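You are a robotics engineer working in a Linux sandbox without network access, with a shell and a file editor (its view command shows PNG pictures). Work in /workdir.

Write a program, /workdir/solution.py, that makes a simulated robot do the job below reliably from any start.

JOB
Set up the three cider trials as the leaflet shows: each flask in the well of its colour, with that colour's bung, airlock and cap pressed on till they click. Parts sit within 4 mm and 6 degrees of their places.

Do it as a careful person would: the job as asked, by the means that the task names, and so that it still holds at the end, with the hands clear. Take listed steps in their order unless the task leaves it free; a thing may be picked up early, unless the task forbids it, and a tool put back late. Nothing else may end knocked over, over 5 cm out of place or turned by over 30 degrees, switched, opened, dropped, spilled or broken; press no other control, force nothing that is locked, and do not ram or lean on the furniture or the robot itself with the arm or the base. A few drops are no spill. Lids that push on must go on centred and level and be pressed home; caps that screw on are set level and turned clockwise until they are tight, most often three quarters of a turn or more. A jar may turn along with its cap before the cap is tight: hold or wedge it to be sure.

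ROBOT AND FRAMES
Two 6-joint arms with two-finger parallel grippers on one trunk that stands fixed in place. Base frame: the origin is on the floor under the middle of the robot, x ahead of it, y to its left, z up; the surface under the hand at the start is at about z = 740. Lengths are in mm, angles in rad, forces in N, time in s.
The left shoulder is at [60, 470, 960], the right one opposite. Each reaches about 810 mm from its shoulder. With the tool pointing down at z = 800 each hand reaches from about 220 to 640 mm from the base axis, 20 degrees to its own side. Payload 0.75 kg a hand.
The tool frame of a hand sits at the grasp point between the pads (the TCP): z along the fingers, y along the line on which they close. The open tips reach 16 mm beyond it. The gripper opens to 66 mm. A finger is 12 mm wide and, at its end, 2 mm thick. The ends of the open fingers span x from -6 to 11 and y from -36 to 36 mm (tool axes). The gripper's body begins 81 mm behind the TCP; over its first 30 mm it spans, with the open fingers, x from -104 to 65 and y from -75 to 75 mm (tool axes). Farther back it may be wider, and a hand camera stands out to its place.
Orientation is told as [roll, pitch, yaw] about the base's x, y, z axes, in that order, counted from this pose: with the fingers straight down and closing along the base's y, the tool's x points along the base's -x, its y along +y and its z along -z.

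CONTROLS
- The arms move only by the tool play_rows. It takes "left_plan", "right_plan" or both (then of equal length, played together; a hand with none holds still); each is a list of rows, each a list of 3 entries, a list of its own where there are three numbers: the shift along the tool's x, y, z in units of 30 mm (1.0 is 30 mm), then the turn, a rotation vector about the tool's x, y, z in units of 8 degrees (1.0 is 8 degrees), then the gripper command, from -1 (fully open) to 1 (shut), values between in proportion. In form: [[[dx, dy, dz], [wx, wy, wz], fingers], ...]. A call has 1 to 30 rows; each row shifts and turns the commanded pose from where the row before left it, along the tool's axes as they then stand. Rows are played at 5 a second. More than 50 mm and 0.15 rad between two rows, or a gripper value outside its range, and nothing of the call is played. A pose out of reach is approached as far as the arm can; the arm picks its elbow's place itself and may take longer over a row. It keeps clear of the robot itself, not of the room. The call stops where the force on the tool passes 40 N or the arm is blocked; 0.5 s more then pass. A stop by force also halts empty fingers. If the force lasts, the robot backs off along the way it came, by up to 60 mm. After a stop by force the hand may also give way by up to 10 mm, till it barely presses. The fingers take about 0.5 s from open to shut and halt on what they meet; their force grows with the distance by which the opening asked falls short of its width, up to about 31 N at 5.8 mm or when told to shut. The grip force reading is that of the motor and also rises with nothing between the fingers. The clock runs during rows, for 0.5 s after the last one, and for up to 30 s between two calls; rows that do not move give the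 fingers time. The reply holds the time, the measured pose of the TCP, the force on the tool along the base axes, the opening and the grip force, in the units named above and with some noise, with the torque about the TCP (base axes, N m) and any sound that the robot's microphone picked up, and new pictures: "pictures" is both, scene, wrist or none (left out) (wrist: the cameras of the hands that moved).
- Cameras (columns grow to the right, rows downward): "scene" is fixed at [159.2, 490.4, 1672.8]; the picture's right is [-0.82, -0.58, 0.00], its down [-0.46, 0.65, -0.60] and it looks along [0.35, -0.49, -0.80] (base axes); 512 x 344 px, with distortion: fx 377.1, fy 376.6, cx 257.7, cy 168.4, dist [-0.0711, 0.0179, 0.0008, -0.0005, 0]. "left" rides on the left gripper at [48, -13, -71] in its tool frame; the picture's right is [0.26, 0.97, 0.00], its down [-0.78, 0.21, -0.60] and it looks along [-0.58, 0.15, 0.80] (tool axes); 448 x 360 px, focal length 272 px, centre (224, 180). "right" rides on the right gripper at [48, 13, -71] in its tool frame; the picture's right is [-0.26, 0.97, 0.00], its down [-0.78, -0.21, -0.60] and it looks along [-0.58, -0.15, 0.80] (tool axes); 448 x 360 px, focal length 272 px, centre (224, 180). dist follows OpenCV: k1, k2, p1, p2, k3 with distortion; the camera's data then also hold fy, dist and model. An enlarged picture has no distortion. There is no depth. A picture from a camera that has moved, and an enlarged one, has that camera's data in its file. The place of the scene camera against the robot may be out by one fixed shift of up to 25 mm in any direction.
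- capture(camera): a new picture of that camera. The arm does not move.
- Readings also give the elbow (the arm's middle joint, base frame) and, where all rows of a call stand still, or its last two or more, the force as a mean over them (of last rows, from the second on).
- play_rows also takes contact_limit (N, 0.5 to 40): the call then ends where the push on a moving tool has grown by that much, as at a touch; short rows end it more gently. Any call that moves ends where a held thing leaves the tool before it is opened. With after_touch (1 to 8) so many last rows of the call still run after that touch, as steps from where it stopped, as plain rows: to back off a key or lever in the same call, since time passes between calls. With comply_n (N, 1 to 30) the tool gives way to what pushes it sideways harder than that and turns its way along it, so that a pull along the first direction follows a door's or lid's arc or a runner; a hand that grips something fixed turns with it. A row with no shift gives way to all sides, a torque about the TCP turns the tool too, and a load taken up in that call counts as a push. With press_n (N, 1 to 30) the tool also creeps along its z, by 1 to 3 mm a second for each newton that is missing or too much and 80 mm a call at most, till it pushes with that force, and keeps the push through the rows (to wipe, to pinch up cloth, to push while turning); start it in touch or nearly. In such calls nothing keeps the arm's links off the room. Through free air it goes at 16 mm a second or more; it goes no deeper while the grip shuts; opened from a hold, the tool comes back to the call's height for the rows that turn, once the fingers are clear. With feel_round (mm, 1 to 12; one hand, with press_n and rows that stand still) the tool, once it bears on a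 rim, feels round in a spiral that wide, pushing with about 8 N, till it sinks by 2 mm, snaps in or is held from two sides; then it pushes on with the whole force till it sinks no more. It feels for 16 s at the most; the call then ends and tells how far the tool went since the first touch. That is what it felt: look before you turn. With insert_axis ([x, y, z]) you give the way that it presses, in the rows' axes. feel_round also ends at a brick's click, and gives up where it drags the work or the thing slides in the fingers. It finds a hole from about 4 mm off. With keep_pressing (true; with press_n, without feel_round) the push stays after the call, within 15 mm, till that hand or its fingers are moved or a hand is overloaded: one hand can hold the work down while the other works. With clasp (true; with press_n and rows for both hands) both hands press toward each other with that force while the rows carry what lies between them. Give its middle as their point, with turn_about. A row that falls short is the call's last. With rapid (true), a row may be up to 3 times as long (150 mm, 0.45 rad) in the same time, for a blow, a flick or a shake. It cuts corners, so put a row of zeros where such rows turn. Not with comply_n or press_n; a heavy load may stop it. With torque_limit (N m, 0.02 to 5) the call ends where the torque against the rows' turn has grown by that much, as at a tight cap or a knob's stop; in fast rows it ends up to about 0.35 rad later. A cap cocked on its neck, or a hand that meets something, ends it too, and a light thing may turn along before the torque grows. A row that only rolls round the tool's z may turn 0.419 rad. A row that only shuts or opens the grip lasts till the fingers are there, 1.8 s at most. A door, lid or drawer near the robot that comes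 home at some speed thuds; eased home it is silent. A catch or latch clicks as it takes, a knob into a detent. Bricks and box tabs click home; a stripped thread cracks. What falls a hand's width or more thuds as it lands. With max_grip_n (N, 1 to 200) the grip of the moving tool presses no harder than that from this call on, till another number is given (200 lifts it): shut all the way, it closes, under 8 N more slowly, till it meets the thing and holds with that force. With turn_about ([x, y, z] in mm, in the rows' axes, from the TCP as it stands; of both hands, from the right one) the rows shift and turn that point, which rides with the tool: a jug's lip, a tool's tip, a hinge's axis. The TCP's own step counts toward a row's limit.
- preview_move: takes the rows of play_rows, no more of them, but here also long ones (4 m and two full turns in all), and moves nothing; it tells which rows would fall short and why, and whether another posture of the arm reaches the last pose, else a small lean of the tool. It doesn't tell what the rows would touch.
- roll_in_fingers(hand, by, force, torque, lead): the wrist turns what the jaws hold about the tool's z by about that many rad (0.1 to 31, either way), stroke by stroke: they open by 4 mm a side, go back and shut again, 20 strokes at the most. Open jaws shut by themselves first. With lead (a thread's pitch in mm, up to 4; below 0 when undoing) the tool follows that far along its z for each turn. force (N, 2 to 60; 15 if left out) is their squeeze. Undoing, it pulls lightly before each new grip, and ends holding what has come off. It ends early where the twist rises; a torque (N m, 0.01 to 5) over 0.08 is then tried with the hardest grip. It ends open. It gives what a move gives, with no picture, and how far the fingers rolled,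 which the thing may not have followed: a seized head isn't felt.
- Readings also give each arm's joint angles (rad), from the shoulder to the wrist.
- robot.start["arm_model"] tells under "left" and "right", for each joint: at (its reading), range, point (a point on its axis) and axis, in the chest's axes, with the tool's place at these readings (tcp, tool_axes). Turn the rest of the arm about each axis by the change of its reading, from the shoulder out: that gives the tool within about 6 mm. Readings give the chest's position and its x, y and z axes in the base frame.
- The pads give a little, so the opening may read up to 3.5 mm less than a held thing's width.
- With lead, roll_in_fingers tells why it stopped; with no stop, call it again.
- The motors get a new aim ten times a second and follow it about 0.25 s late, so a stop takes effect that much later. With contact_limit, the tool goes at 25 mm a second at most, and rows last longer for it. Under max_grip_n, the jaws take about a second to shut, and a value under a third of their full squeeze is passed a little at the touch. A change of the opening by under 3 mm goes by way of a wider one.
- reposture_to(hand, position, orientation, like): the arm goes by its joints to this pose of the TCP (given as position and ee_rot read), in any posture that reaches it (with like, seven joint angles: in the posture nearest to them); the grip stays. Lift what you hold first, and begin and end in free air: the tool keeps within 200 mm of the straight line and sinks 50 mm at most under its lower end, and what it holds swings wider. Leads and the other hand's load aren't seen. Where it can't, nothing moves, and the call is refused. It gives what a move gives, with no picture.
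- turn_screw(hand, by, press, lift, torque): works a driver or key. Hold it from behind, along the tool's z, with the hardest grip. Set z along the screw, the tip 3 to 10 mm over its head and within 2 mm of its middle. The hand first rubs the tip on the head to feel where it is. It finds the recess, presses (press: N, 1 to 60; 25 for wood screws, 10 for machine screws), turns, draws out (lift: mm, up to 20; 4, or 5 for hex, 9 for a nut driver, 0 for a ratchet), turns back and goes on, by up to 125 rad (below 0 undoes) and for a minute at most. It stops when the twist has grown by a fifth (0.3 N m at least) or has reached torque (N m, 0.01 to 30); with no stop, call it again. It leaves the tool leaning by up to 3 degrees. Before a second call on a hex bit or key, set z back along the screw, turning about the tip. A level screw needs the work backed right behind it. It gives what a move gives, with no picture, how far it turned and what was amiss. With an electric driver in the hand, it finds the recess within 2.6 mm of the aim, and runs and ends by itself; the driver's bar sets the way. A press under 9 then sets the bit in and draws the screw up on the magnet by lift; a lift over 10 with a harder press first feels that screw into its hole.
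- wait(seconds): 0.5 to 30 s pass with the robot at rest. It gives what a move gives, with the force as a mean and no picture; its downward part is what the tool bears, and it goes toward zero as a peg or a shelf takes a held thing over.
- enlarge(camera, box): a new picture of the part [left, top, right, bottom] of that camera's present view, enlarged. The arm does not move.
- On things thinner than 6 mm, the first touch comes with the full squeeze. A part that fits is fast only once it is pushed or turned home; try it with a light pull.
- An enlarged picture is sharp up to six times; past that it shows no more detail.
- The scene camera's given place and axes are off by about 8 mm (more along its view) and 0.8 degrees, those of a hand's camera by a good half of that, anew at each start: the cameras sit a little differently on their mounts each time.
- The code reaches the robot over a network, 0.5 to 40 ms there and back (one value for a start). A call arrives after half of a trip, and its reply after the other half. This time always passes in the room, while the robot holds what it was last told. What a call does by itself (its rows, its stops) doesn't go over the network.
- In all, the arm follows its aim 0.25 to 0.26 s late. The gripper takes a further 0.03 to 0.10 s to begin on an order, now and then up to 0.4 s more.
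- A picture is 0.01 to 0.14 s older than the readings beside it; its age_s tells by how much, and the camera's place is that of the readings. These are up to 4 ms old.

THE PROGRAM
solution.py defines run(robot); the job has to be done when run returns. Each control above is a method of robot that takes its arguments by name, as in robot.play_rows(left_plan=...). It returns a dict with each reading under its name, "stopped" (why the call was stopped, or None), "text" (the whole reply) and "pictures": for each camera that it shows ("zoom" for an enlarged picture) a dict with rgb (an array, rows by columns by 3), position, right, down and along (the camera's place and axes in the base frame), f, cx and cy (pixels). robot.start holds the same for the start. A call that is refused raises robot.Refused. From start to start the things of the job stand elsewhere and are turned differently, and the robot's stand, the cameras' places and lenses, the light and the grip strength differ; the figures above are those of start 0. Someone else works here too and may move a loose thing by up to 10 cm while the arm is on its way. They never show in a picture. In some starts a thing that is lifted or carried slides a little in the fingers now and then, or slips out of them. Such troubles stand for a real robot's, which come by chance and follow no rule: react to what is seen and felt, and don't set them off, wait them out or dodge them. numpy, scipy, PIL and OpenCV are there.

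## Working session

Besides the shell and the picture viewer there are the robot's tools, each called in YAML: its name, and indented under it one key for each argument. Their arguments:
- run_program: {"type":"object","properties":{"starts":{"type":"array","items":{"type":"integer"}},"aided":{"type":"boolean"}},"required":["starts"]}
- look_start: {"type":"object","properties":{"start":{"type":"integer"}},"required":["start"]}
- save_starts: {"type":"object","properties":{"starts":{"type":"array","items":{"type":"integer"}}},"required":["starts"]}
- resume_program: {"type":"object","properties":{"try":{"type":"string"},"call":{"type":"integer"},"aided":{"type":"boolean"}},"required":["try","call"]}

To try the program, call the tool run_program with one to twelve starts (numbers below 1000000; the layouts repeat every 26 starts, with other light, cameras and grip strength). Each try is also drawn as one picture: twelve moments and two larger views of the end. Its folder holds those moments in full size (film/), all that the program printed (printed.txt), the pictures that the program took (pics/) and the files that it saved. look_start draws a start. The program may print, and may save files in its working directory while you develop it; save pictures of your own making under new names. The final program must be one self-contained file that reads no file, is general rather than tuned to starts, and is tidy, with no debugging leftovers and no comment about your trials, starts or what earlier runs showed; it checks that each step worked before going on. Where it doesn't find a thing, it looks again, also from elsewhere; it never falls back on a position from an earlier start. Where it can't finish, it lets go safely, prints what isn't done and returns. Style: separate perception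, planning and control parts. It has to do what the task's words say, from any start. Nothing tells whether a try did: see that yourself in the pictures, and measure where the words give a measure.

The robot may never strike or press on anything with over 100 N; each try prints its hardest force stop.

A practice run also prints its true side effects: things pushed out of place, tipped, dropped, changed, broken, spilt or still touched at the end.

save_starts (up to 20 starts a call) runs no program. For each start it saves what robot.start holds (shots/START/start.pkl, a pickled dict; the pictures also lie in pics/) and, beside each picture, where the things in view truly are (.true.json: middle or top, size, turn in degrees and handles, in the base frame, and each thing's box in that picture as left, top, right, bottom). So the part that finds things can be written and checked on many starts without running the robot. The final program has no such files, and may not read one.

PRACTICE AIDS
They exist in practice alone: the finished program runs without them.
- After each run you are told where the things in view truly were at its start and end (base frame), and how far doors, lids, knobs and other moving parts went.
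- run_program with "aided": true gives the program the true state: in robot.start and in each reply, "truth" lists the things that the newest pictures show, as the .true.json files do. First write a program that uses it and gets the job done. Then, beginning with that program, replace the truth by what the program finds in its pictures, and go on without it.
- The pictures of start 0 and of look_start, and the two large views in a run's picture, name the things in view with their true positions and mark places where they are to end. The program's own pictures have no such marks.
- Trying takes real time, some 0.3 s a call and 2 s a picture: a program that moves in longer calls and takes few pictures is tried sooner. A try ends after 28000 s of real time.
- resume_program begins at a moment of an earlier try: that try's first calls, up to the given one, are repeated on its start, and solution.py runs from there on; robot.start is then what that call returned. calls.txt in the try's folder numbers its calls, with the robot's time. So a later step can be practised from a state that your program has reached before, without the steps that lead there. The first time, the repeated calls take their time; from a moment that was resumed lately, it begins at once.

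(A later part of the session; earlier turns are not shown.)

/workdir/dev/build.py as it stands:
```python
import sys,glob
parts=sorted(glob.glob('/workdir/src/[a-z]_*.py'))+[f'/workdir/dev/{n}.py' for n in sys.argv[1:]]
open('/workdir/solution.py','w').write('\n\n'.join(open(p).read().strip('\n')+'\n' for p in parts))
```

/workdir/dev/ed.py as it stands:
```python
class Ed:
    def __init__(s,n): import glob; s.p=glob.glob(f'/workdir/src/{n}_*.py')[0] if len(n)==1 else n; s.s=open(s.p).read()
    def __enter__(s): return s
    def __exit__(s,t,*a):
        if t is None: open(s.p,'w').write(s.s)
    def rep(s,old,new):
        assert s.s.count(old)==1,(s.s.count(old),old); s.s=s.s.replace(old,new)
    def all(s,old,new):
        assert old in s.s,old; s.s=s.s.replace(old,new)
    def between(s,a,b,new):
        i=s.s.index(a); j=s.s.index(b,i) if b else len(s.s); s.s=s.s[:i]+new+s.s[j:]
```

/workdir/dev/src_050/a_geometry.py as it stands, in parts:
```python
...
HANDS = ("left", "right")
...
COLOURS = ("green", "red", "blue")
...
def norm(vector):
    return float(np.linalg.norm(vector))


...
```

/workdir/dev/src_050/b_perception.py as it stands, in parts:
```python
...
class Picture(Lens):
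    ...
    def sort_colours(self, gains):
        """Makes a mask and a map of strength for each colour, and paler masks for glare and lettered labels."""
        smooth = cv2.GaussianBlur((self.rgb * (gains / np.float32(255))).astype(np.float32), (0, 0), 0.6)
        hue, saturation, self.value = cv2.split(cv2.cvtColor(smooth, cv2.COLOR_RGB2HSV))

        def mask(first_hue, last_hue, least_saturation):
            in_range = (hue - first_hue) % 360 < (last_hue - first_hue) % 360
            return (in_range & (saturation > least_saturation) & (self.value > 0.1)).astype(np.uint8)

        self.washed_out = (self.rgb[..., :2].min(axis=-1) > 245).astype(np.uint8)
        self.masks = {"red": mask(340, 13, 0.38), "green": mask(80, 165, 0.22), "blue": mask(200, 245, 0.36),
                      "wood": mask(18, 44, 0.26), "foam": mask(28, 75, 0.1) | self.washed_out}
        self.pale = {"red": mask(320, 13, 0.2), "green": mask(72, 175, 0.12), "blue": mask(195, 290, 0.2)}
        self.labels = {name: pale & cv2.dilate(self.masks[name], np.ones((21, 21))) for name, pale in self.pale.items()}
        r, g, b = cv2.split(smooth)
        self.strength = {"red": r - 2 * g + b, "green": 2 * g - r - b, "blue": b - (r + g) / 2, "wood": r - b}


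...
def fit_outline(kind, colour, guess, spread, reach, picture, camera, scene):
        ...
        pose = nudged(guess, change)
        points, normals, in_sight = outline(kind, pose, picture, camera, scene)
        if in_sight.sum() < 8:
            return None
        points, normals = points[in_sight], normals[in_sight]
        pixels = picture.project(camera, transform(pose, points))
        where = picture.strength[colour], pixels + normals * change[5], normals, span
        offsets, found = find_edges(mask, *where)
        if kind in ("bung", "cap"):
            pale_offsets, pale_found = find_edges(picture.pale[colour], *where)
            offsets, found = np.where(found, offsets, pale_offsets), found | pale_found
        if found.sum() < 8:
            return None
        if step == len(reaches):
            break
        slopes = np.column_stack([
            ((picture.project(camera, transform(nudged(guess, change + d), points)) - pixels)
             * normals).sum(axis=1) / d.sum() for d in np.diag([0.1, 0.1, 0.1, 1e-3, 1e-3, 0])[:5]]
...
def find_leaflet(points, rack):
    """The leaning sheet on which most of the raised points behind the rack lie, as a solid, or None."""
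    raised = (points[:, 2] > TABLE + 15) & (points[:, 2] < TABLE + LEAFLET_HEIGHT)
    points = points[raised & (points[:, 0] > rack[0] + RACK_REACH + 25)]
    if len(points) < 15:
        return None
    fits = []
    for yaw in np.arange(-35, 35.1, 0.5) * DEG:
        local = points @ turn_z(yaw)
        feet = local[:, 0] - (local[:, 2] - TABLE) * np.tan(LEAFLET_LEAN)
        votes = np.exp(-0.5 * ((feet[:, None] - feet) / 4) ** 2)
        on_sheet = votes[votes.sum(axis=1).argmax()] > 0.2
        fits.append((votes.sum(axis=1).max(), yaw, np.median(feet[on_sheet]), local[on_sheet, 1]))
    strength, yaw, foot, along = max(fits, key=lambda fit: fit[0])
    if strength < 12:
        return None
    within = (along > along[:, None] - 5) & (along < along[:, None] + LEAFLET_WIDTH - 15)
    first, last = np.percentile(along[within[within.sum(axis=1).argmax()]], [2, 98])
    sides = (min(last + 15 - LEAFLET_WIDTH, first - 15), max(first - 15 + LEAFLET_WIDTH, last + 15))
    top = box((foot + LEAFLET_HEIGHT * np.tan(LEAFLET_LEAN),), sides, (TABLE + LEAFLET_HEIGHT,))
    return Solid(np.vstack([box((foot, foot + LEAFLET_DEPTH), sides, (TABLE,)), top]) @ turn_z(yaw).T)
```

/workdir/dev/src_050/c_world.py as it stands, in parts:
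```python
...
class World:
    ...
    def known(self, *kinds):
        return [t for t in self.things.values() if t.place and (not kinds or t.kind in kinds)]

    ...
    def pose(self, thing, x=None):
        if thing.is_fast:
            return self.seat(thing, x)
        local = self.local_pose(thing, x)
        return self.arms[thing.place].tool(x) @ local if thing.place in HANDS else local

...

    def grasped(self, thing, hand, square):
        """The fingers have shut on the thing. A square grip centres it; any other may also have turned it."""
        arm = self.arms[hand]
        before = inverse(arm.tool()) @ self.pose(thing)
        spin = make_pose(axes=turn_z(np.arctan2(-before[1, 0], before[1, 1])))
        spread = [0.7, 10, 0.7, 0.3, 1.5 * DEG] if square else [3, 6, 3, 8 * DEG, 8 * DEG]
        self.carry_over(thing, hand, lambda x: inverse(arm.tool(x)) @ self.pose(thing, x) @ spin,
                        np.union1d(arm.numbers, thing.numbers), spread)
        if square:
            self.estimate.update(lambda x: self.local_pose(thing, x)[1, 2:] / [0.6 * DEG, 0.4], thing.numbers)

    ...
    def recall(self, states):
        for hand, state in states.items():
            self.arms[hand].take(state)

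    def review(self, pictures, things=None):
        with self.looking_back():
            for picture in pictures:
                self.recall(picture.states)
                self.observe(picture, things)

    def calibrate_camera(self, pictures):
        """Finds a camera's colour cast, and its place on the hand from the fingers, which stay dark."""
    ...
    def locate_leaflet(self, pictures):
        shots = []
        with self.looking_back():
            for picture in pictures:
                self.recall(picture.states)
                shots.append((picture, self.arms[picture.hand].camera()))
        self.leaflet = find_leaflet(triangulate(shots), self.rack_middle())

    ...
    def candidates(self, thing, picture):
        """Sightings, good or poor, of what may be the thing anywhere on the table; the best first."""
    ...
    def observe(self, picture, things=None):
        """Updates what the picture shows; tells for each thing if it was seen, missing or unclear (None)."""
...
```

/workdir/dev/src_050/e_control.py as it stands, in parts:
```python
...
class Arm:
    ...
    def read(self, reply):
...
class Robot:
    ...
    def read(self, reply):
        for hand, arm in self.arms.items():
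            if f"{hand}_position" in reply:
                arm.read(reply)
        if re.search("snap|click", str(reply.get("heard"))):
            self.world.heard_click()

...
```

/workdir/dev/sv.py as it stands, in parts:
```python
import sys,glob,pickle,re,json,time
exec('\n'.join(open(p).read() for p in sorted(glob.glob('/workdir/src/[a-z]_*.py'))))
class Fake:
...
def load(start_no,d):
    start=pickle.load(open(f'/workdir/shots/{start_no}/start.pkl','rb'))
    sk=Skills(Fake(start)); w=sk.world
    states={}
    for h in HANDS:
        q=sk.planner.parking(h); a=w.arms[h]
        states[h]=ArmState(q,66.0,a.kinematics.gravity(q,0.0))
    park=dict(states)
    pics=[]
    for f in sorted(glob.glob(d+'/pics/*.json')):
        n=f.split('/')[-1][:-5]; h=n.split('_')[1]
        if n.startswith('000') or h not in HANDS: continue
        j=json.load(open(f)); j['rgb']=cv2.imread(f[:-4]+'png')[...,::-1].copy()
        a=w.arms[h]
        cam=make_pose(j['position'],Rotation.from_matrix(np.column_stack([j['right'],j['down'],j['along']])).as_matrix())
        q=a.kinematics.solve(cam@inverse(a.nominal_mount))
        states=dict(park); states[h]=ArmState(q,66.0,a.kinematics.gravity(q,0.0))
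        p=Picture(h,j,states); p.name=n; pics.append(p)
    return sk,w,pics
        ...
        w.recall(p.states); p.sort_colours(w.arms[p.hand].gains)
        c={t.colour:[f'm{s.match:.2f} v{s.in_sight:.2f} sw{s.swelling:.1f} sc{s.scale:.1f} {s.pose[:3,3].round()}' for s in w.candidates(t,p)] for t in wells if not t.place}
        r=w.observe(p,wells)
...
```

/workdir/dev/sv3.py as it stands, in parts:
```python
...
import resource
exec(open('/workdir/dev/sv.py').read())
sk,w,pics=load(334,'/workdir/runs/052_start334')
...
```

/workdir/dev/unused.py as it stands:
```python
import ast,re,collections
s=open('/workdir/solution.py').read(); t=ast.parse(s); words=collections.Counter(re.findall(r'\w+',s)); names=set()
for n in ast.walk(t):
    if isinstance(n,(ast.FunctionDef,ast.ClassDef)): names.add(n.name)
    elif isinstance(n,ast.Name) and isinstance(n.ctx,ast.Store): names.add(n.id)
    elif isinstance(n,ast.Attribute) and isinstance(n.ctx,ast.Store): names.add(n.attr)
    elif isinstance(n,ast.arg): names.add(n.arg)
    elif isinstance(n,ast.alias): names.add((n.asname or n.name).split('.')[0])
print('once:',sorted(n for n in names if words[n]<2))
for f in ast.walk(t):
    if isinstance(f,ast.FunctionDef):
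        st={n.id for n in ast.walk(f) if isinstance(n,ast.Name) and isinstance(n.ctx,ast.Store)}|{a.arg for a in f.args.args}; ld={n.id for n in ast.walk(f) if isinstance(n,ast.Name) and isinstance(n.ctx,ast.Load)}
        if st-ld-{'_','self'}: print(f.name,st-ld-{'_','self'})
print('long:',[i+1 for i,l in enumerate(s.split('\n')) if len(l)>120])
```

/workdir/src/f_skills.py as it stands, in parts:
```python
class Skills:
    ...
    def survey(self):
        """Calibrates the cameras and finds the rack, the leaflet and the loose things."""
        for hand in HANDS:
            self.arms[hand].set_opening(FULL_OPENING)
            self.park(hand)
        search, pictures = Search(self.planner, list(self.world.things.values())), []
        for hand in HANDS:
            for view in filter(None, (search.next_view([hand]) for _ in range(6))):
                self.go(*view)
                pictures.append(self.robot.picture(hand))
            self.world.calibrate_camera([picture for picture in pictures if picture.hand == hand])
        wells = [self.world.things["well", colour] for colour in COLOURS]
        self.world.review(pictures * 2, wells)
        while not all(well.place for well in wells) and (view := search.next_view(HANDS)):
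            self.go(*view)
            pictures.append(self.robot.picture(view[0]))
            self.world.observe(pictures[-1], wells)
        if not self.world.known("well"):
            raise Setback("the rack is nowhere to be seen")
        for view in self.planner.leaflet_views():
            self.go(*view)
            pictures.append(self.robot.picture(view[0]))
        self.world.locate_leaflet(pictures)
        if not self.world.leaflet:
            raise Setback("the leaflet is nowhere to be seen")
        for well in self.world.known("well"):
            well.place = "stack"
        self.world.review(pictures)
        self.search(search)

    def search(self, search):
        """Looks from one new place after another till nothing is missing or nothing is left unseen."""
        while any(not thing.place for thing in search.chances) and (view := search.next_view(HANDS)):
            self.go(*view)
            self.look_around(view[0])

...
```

```bash
cd /workdir && python - <<'EOF'
exec(open('/workdir/dev/ed.py').read())
with Ed('b') as e:
    e.rep('''        if kind in ("bung", "cap"):
            pale_offsets''','''        if kind in ("bung", "cap", "well"):
            pale_offsets''')
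    e.rep('''    if len(points) < 15:
        return None
    fits = []''','''    if len(points) < 15:
        return None
    points, fits = points[::1 + len(points) // 2500], []  # The vote grows with the square of their number.''')
    e.rep("and paler masks for glare and lettered labels.","and paler masks for glare, thin rings and labels.")
with Ed('c') as e:
    e.rep('''    def grasped(self, thing, hand, square):''','''    def fix_wells(self):
        """Takes the wells that are known as the feet of their stacks, which are never looked for again."""
        for well in self.known("well"):
            well.place = "stack"

    def grasped(self, thing, hand, square):''')
with Ed('f') as e:
    e.rep('''        for well in self.world.known("well"):
            well.place = "stack"
        self.world.review(pictures)
        self.search(search)
''','''        self.world.fix_wells()
        self.world.review(pictures)
        self.search(search)
        self.world.fix_wells()
''')
EOF
cat > dev/sv4.py <<'EOF'
import sys,os
os.environ['OMP_NUM_THREADS']=os.environ['OPENBLAS_NUM_THREADS']='1'
src=open('/workdir/dev/sv.py').read().replace("/workdir/src/",sys.argv[1]+'/').replace("    for f in sorted(glob.glob(d+'/pics/*.json')):","    for f in sorted(glob.glob(d+'/pics/0[0-6]*.json')):")
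__name__='x'; exec(src); cv2.setNumThreads(1)
for d in sorted(glob.glob('/workdir/runs/052_*')+glob.glob('/workdir/runs/039_*')+glob.glob('/workdir/runs/037_*'),reverse=True):
    n=int(d.split('start')[1]); sk,w,pics=load(n,d); pics=pics[:12]
    for h in HANDS: w.calibrate_camera([p for p in pics if p.hand==h])
    wells=[w.things['well',c] for c in COLOURS]; seen=np.zeros((3,2),int)
    for p in pics*2:
        w.recall(p.states); r=w.observe(p,wells)
        for i,t in enumerate(wells): seen[i]+=[r[t] is True,r[t] is False]
    P=[w.pose(t)[:3,3] if t.place else np.full(3,np.nan) for t in wells]
    print(n,np.round(P,1).tolist(),'gaps %.1f %.1f'%(norm(P[0]-P[1]),norm(P[0]-P[2])),seen.tolist(),flush=True)
EOF
(timeout 200 python dev/sv4.py /workdir/dev/src_050 > dev/o1.txt 2>&1 &) ; timeout 200 python dev/sv4.py /workdir/src > dev/o2.txt 2>&1; sleep 3; paste -d'\n' dev/o1.txt dev/o2.txt
```

```text
338 [[539.7, -48.3, 772.5], [538.8, 61.1, 772.5], [540.8, -157.8, 772.5]] gaps 109.5 109.5 [[10, 2], [6, 2], [4, 3]]
338 [[539.7, -48.5, 772.5], [538.8, 60.9, 772.5], [540.5, -158.1, 772.6]] gaps 109.5 109.6 [[10, 2], [6, 2], [10, 2]]
337 [[487.7, 3.8, 772.5], [488.3, 113.2, 772.4], [487.2, -105.6, 772.5]] gaps 109.4 109.4 [[8, 2], [9, 2], [8, 3]]
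337 [[487.9, 3.6, 772.5], [488.4, 113.1, 772.4], [487.3, -105.7, 772.5]] gaps 109.4 109.4 [[8, 2], [9, 2], [9, 2]]
336 [[492.5, -147.4, 772.5], [491.1, -38.5, 772.5], [496.7, -257.8, 772.5]] gaps 108.8 110.5 [[4, 3], [6, 2], [2, 1]]
336 [[492.7, -148.9, 772.5], [492.4, -39.1, 772.5], [492.9, -258.8, 772.5]] gaps 109.8 109.8 [[6, 2], [6, 2], [11, 1]]
335 [[493.0, -0.1, 772.5], [493.2, 109.3, 772.4], [492.9, -109.5, 772.6]] gaps 109.4 109.4 [[8, 2], [9, 2], [7, 2]]
335 [[493.1, -0.4, 772.5], [493.2, 109.0, 772.4], [492.9, -109.8, 772.6]] gaps 109.4 109.4 [[8, 2], [9, 2], [9, 2]]
334 [[494.3, -98.3, 772.5], [493.1, 11.2, 772.5], [nan, nan, nan]] gaps 109.5 nan [[10, 2], [7, 2], [0, 0]]
334 [[494.0, -98.2, 772.5], [492.8, 11.4, 772.5], [495.1, -207.4, 772.5]] gaps 109.5 109.3 [[10, 2], [7, 2], [5, 2]]
333 [[492.3, 5.1, 772.5], [491.2, 114.6, 772.5], [493.5, -104.3, 772.5]] gaps 109.4 109.4 [[7, 2], [10, 0], [8, 3]]
333 [[492.5, 5.2, 772.5], [491.4, 114.7, 772.5], [493.5, -104.3, 772.5]] gaps 109.5 109.5 [[9, 0], [10, 0], [10, 2]]
332 [[540.7, -49.0, 772.5], [540.0, 60.6, 772.5], [nan, nan, nan]] gaps 109.6 nan [[11, 0], [12, 2], [0, 0]]
332 [[540.6, -48.9, 772.5], [539.9, 60.6, 772.5], [nan, nan, nan]] gaps 109.6 nan [[11, 0], [12, 2], [0, 0]]
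331 [[497.3, -0.5, 772.5], [497.5, 108.9, 772.6], [497.1, -110.0, 772.4]] gaps 109.4 109.5 [[8, 2], [12, 0], [8, 3]]
331 [[497.4, -0.4, 772.5], [497.7, 109.1, 772.5], [497.2, -109.8, 772.4]] gaps 109.5 109.5 [[10, 0], [12, 0], [10, 2]]
330 [[501.2, 6.7, 772.5], [500.8, 116.2, 772.4], [501.5, -102.8, 772.5]] gaps 109.5 109.5 [[8, 2], [9, 2], [6, 3]]
330 [[501.2, 6.5, 772.6], [500.9, 116.0, 772.4], [501.5, -103.0, 772.5]] gaps 109.5 109.6 [[8, 2], [9, 2], [8, 2]]
329 [[491.7, 102.7, 772.5], [491.5, 212.2, 772.5], [491.8, -6.8, 772.4]] gaps 109.5 109.5 [[8, 2], [8, 2], [8, 2]]
329 [[491.7, 102.6, 772.5], [491.5, 212.2, 772.5], [491.7, -6.9, 772.5]] gaps 109.5 109.5 [[8, 2], [8, 2], [10, 2]]
328 [[486.9, -200.0, 772.5], [487.9, -90.4, 772.6], [485.7, -309.7, 772.5]] gaps 109.7 109.7 [[10, 2], [12, 2], [7, 1]]
328 [[486.9, -200.3, 772.5], [488.0, -90.6, 772.6], [485.7, -310.0, 772.4]] gaps 109.7 109.7 [[10, 2], [12, 2], [9, 0]]
327 [[494.7, 0.5, 772.5], [494.5, 110.1, 772.4], [494.8, -109.0, 772.6]] gaps 109.6 109.5 [[7, 2], [13, 0], [10, 2]]
327 [[494.8, 0.7, 772.5], [494.8, 110.2, 772.4], [494.9, -108.8, 772.6]] gaps 109.5 109.5 [[9, 0], [13, 0], [10, 2]]
326 [[494.8, -5.6, 772.5], [495.9, 103.9, 772.6], [493.5, -115.1, 772.5]] gaps 109.5 109.5 [[9, 0], [9, 0], [6, 1]]
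326 [[494.7, -5.8, 772.5], [495.8, 103.6, 772.6], [493.4, -115.3, 772.5]] gaps 109.4 109.5 [[9, 0], [9, 0], [8, 0]]
325 [[544.8, -196.7, 772.5], [543.8, -87.4, 772.4], [546.0, -306.1, 772.6]] gaps 109.3 109.3 [[6, 0], [10, 0], [6, 4]]
325 [[545.3, -197.0, 772.5], [544.4, -87.6, 772.4], [546.3, -306.5, 772.6]] gaps 109.4 109.4 [[9, 0], [10, 0], [10, 1]]
324 [[538.3, -150.7, 772.6], [538.6, -41.0, 772.4], [538.2, -260.2, 772.5]] gaps 109.7 109.5 [[10, 2], [9, 2], [4, 3]]
324 [[539.2, -151.1, 772.5], [539.5, -41.4, 772.5], [538.8, -260.7, 772.6]] gaps 109.7 109.7 [[10, 2], [9, 2], [9, 0]]
323 [[543.5, -53.5, 772.6], [544.5, 56.0, 772.4], [542.5, -163.1, 772.5]] gaps 109.4 109.6 [[10, 2], [13, 2], [2, 1]]
323 [[543.7, -53.6, 772.6], [544.7, 55.9, 772.4], [542.6, -163.2, 772.6]] gaps 109.4 109.7 [[10, 2], [13, 2], [6, 0]]
322 [[496.4, 5.8, 772.6], [495.0, 115.3, 772.4], [497.8, -103.6, 772.5]] gaps 109.4 109.4 [[8, 2], [9, 2], [8, 3]]
322 [[496.4, 5.8, 772.5], [495.0, 115.3, 772.4], [497.9, -103.7, 772.6]] gaps 109.5 109.5 [[8, 2], [9, 2], [9, 2]]
321 [[502.7, -1.2, 772.5], [502.5, 108.2, 772.5], [nan, nan, nan]] gaps 109.4 nan [[8, 2], [8, 2], [2, 2]]
321 [[502.6, -1.2, 772.5], [502.4, 108.2, 772.5], [nan, nan, nan]] gaps 109.4 nan [[8, 2], [8, 2], [2, 2]]
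320 [[545.3, 150.2, 772.5], [545.6, 260.0, 772.4], [545.0, 40.7, 772.6]] gaps 109.7 109.6 [[10, 0], [6, 0], [10, 2]]
320 [[545.4, 150.2, 772.5], [545.9, 259.9, 772.3], [545.0, 40.6, 772.7]] gaps 109.7 109.6 [[10, 0], [6, 0], [12, 0]]
319 [[493.7, -99.0, 772.6], [494.1, 10.5, 772.4], [493.4, -208.5, 772.6]] gaps 109.4 109.5 [[10, 2], [12, 0], [6, 1]]
319 [[493.7, -99.0, 772.6], [494.1, 10.4, 772.4], [493.3, -208.6, 772.6]] gaps 109.4 109.6 [[10, 2], [12, 0], [9, 0]]
318 [[nan, nan, nan], [539.5, 54.2, 772.5], [538.2, -165.0, 772.5]] gaps nan nan [[4, 4], [10, 2], [4, 3]]
318 [[538.2, -56.2, 772.6], [539.2, 53.4, 772.6], [537.3, -165.8, 772.4]] gaps 109.6 109.6 [[7, 2], [10, 2], [9, 2]]
317 [[489.1, -97.4, 772.6], [488.1, 12.0, 772.5], [490.1, -206.8, 772.4]] gaps 109.4 109.4 [[10, 2], [9, 0], [7, 1]]
317 [[489.0, -97.4, 772.6], [488.0, 11.9, 772.5], [490.1, -206.8, 772.4]] gaps 109.4 109.4 [[10, 2], [9, 0], [8, 2]]
316 [[494.5, 1.3, 772.5], [494.0, 110.7, 772.6], [494.8, -108.2, 772.4]] gaps 109.4 109.5 [[8, 2], [10, 0], [10, 2]]
316 [[494.5, 1.8, 772.6], [494.2, 111.3, 772.5], [494.7, -107.6, 772.5]] gaps 109.5 109.5 [[10, 0], [10, 0], [10, 2]]
315 [[497.5, 99.4, 772.5], [498.5, 208.9, 772.3], [496.4, -9.9, 772.6]] gaps 109.5 109.3 [[8, 2], [8, 2], [6, 5]]
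315 [[497.3, 99.1, 772.5], [498.3, 208.6, 772.3], [496.2, -10.3, 772.7]] gaps 109.5 109.4 [[8, 2], [8, 2], [10, 2]]
314 [[490.9, -97.8, 772.6], [490.4, 11.8, 772.6], [491.6, -207.4, 772.4]] gaps 109.6 109.6 [[10, 2], [8, 2], [5, 2]]
314 [[491.0, -97.7, 772.5], [490.4, 11.9, 772.6], [491.7, -207.3, 772.4]] gaps 109.6 109.6 [[10, 2], [8, 2], [7, 2]]
313 [[489.3, 4.3, 772.5], [488.3, 113.8, 772.5], [490.1, -105.2, 772.5]] gaps 109.6 109.5 [[8, 2], [9, 2], [8, 2]]
313 [[489.4, 4.3, 772.4], [488.4, 113.8, 772.5], [490.2, -105.2, 772.6]] gaps 109.5 109.5 [[8, 2], [9, 2], [10, 1]]
312 [[539.7, -47.0, 772.5], [539.1, 62.5, 772.5], [540.3, -156.4, 772.5]] gaps 109.4 109.5 [[9, 2], [8, 2], [6, 2]]
312 [[539.9, -46.9, 772.5], [539.3, 62.5, 772.5], [540.4, -156.4, 772.6]] gaps 109.4 109.5 [[10, 2], [8, 2], [7, 2]]
311 [[487.4, 1.2, 772.5], [488.3, 110.6, 772.5], [486.3, -108.2, 772.5]] gaps 109.4 109.4 [[10, 2], [9, 2], [6, 3]]
311 [[487.3, 1.2, 772.5], [488.2, 110.6, 772.4], [486.2, -108.2, 772.5]] gaps 109.4 109.4 [[10, 2], [9, 2], [8, 2]]
310 [[493.3, -148.2, 772.6], [492.7, -38.7, 772.4], [493.6, -257.6, 772.6]] gaps 109.5 109.4 [[8, 2], [8, 2], [10, 2]]
310 [[493.1, -148.1, 772.6], [492.6, -38.6, 772.3], [493.5, -257.5, 772.6]] gaps 109.5 109.4 [[9, 2], [8, 2], [13, 1]]
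309 [[493.5, 0.1, 772.5], [493.8, 109.5, 772.5], [493.1, -109.3, 772.5]] gaps 109.4 109.4 [[8, 2], [8, 2], [8, 3]]
309 [[493.4, -0.2, 772.5], [493.7, 109.2, 772.6], [493.0, -109.7, 772.5]] gaps 109.4 109.5 [[8, 2], [8, 2], [12, 2]]
308 [[492.0, -100.4, 772.5], [491.2, 9.1, 772.5], [492.9, -209.9, 772.5]] gaps 109.5 109.5 [[8, 0], [9, 0], [6, 1]]
308 [[492.0, -100.3, 772.5], [491.2, 9.2, 772.5], [492.9, -209.8, 772.5]] gaps 109.5 109.5 [[8, 0], [9, 0], [8, 0]]
307 [[491.9, 5.7, 772.5], [490.7, 115.2, 772.5], [493.1, -103.7, 772.5]] gaps 109.4 109.4 [[10, 2], [11, 2], [6, 3]]
307 [[491.9, 5.6, 772.5], [490.7, 115.1, 772.5], [493.0, -103.8, 772.5]] gaps 109.5 109.5 [[10, 2], [11, 2], [8, 2]]
306 [[541.7, -50.1, 772.5], [540.6, 59.4, 772.5], [542.7, -159.5, 772.5]] gaps 109.4 109.4 [[7, 2], [7, 2], [4, 3]]
306 [[541.3, -50.1, 772.5], [540.5, 59.3, 772.5], [542.0, -159.7, 772.5]] gaps 109.4 109.6 [[7, 2], [6, 2], [8, 1]]
305 [[495.5, -2.4, 772.4], [495.8, 107.2, 772.6], [494.9, -111.9, 772.5]] gaps 109.6 109.5 [[9, 0], [9, 0], [8, 1]]
305 [[495.5, -2.5, 772.4], [495.8, 107.1, 772.6], [494.9, -112.0, 772.5]] gaps 109.6 109.5 [[9, 0], [9, 0], [10, 0]]
304 [[495.1, -2.5, 772.6], [496.0, 107.0, 772.4], [494.3, -112.1, 772.5]] gaps 109.5 109.7 [[11, 2], [8, 2], [8, 3]]
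304 [[495.2, -2.4, 772.6], [496.2, 107.1, 772.4], [494.4, -112.1, 772.5]] gaps 109.5 109.7 [[11, 2], [8, 2], [10, 2]]
303 [[489.5, 101.4, 772.6], [489.5, 210.9, 772.5], [489.8, -8.1, 772.4]] gaps 109.5 109.5 [[11, 0], [6, 2], [11, 0]]
303 [[489.5, 101.4, 772.6], [489.5, 210.9, 772.5], [489.8, -8.1, 772.4]] gaps 109.5 109.5 [[11, 0], [6, 2], [11, 0]]
```

```bash
cd /workdir && cat > dev/sv5.py <<'EOF'
src=open('/workdir/dev/sv.py').read().replace("    for f in sorted(glob.glob(d+'/pics/*.json')):","    for f in sorted(glob.glob(d+'/pics/0[0-6]*.json')):")
__name__='x'; exec(src)
for n,d in ((332,'052'),(321,'039'),(334,'052')):
    sk,w,pics=load(n,f'/workdir/runs/{d}_start{n}')
    for h in HANDS: w.calibrate_camera([p for p in pics[:12] if p.hand==h])
    wells=[w.things['well',c] for c in COLOURS]
    w.review(pics[:12]*2,wells[:2]); t=wells[2]
    for p in pics[:18]:
        w.recall(p.states); p.sort_colours(w.arms[p.hand].gains)
        f=lambda: [f'm{s.match:.2f} v{s.in_sight:.2f} sw{s.swelling:.1f} sc{s.scale:.1f} {s.pose[:3,3].round()}' for s in w.candidates(t,p)]
        a=f(); p.masks['blue']=p.pale['blue']; b=f()
        if a or b: print(n,p.name,a,b)
    pts=[]
    w.locate_leaflet(pics); print(w.leaflet and w.leaflet.corners.round()[[0,3]])
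EOF
time python dev/sv5.py
```

```text
332 010_left [] ['m0.81 v1.00 sw0.3 sc0.6 [ 541. -158.  772.]']
332 012_left [] ['m0.82 v0.49 sw0.3 sc0.6 [ 542. -160.  771.]']
332 022_right [] ['m0.19 v1.00 sw1.2 sc0.6 [ 664. -314.  765.]']
332 027_right ['m1.00 v0.42 sw-0.0 sc0.9 [ 545. -157.  770.]'] ['m1.00 v0.42 sw0.0 sc0.9 [ 544. -157.  770.]']
332 033_right ['m1.00 v0.42 sw-0.1 sc1.0 [ 541. -159.  773.]'] ['m1.00 v0.42 sw-0.0 sc1.0 [ 541. -159.  774.]']
332 036_right ['m0.14 v1.00 sw-0.1 sc0.4 [423. 184. 772.]'] ['m0.10 v1.00 sw-0.1 sc0.4 [424. 184. 771.]']
332 048_right ['m1.00 v0.91 sw-0.2 sc0.9 [ 542. -160.  773.]'] ['m1.00 v0.91 sw-0.0 sc0.9 [ 542. -160.  773.]']
332 051_left ['m0.55 v0.53 sw0.4 sc0.7 [ 634. -345.  767.]'] ['m0.40 v0.53 sw0.3 sc0.7 [ 634. -345.  767.]']
[[ 737. -288.  740.]
 [ 926.  161.  740.]]
321 010_left [] ['m0.85 v1.00 sw0.3 sc0.6 [ 503. -111.  772.]']
321 012_left ['m1.00 v0.91 sw-0.1 sc0.8 [ 502. -111.  772.]'] ['m1.00 v0.91 sw0.1 sc0.8 [ 502. -111.  772.]']
321 018_left ['m0.20 v0.94 sw2.4 sc0.5 [606. 101. 772.]'] ['m0.25 v1.00 sw0.7 sc0.5 [ 321. -115.  768.]']
321 020_left ['m1.00 v0.47 sw-0.1 sc1.0 [ 503. -110.  770.]'] ['m1.00 v0.50 sw0.0 sc1.0 [ 503. -111.  769.]']
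321 030_right ['m1.00 v0.44 sw-0.0 sc0.8 [ 503. -111.  771.]'] ['m1.00 v0.44 sw0.1 sc0.8 [ 503. -110.  770.]']
321 034_right ['m1.00 v0.46 sw-0.1 sc0.9 [ 503. -111.  772.]'] ['m1.00 v0.46 sw0.0 sc0.9 [ 503. -111.  772.]']
321 046_left ['m1.00 v1.00 sw-0.1 sc0.8 [ 503. -108.  770.]'] ['m1.00 v1.00 sw0.1 sc0.8 [ 503. -108.  770.]']
321 049_left ['m1.00 v0.55 sw-0.1 sc0.9 [ 503. -111.  771.]'] ['m1.00 v0.55 sw0.1 sc0.9 [ 502. -110.  772.]']
321 051_left ['m1.00 v0.59 sw-0.1 sc1.0 [ 503. -111.  772.]'] ['m1.00 v0.59 sw-0.0 sc1.0 [ 503. -111.  772.]']
[[ 689. -166.  740.]
 [ 923.  251.  740.]]
334 010_left [] ['m0.70 v1.00 sw0.3 sc0.6 [ 496. -210.  771.]']
334 012_left [] ['m1.00 v0.47 sw0.2 sc0.7 [ 496. -211.  771.]']
334 018_left ['m0.76 v0.41 sw1.4 sc0.4 [ 624. -257.  773.]'] []
334 020_left ['m1.00 v1.00 sw0.0 sc0.8 [ 495. -207.  771.]'] ['m0.99 v1.00 sw0.1 sc0.8 [ 496. -207.  771.]']
334 023_right [] ['m0.28 v0.93 sw0.2 sc0.6 [ 617. -227.  763.]']
334 030_right ['m1.00 v0.41 sw-0.2 sc1.1 [ 496. -208.  772.]'] ['m1.00 v0.41 sw-0.1 sc1.1 [ 496. -207.  772.]']
334 045_left ['m0.92 v0.64 sw0.1 sc0.7 [ 495. -208.  772.]'] ['m0.90 v0.64 sw0.2 sc0.7 [ 495. -208.  772.]']
334 048_right [] ['m0.25 v1.00 sw0.8 sc0.5 [ 630. -240.  766.]']
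334 053_right [] ['m0.67 v0.26 sw-0.5 sc0.9 [ 622. -219.  748.]']
[[ 695. -323.  740.]
 [ 906.   95.  740.]]
real	1m11.976s
user	0m43.779s
sys	0m5.891s
```

```bash
cd /workdir && python dev/build.py && python dev/unused.py; python -c "import ast;ast.parse(open('solution.py').read())" && cp solution.py dev/final_053.py && rm -rf dev/src_053 && cp -r src dev/src_053 && diff dev/final_050.py solution.py; awk 'length>120' solution.py | wc -l
```

```text
once: ['__str__']
long: []
414c414
<         """Makes a mask and a map of strength for each colour, and paler masks for glare and lettered labels."""
---
>         """Makes a mask and a map of strength for each colour, and paler masks for glare, thin rings and labels."""
647c647
<         if kind in ("bung", "cap"):
---
>         if kind in ("bung", "cap", "well"):
833c833
<     fits = []
---
>     points, fits = points[::1 + len(points) // 2500], []  # The vote grows with the square of their number.
1140a1141,1145
>     def fix_wells(self):
>         """Takes the wells that are known as the feet of their stacks, which are never looked for again."""
>         for well in self.known("well"):
>             well.place = "stack"
> 
2427,2428c2432
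<         for well in self.world.known("well"):
<             well.place = "stack"
---
>         self.world.fix_wells()
2430a2435
>         self.world.fix_wells()
0
```

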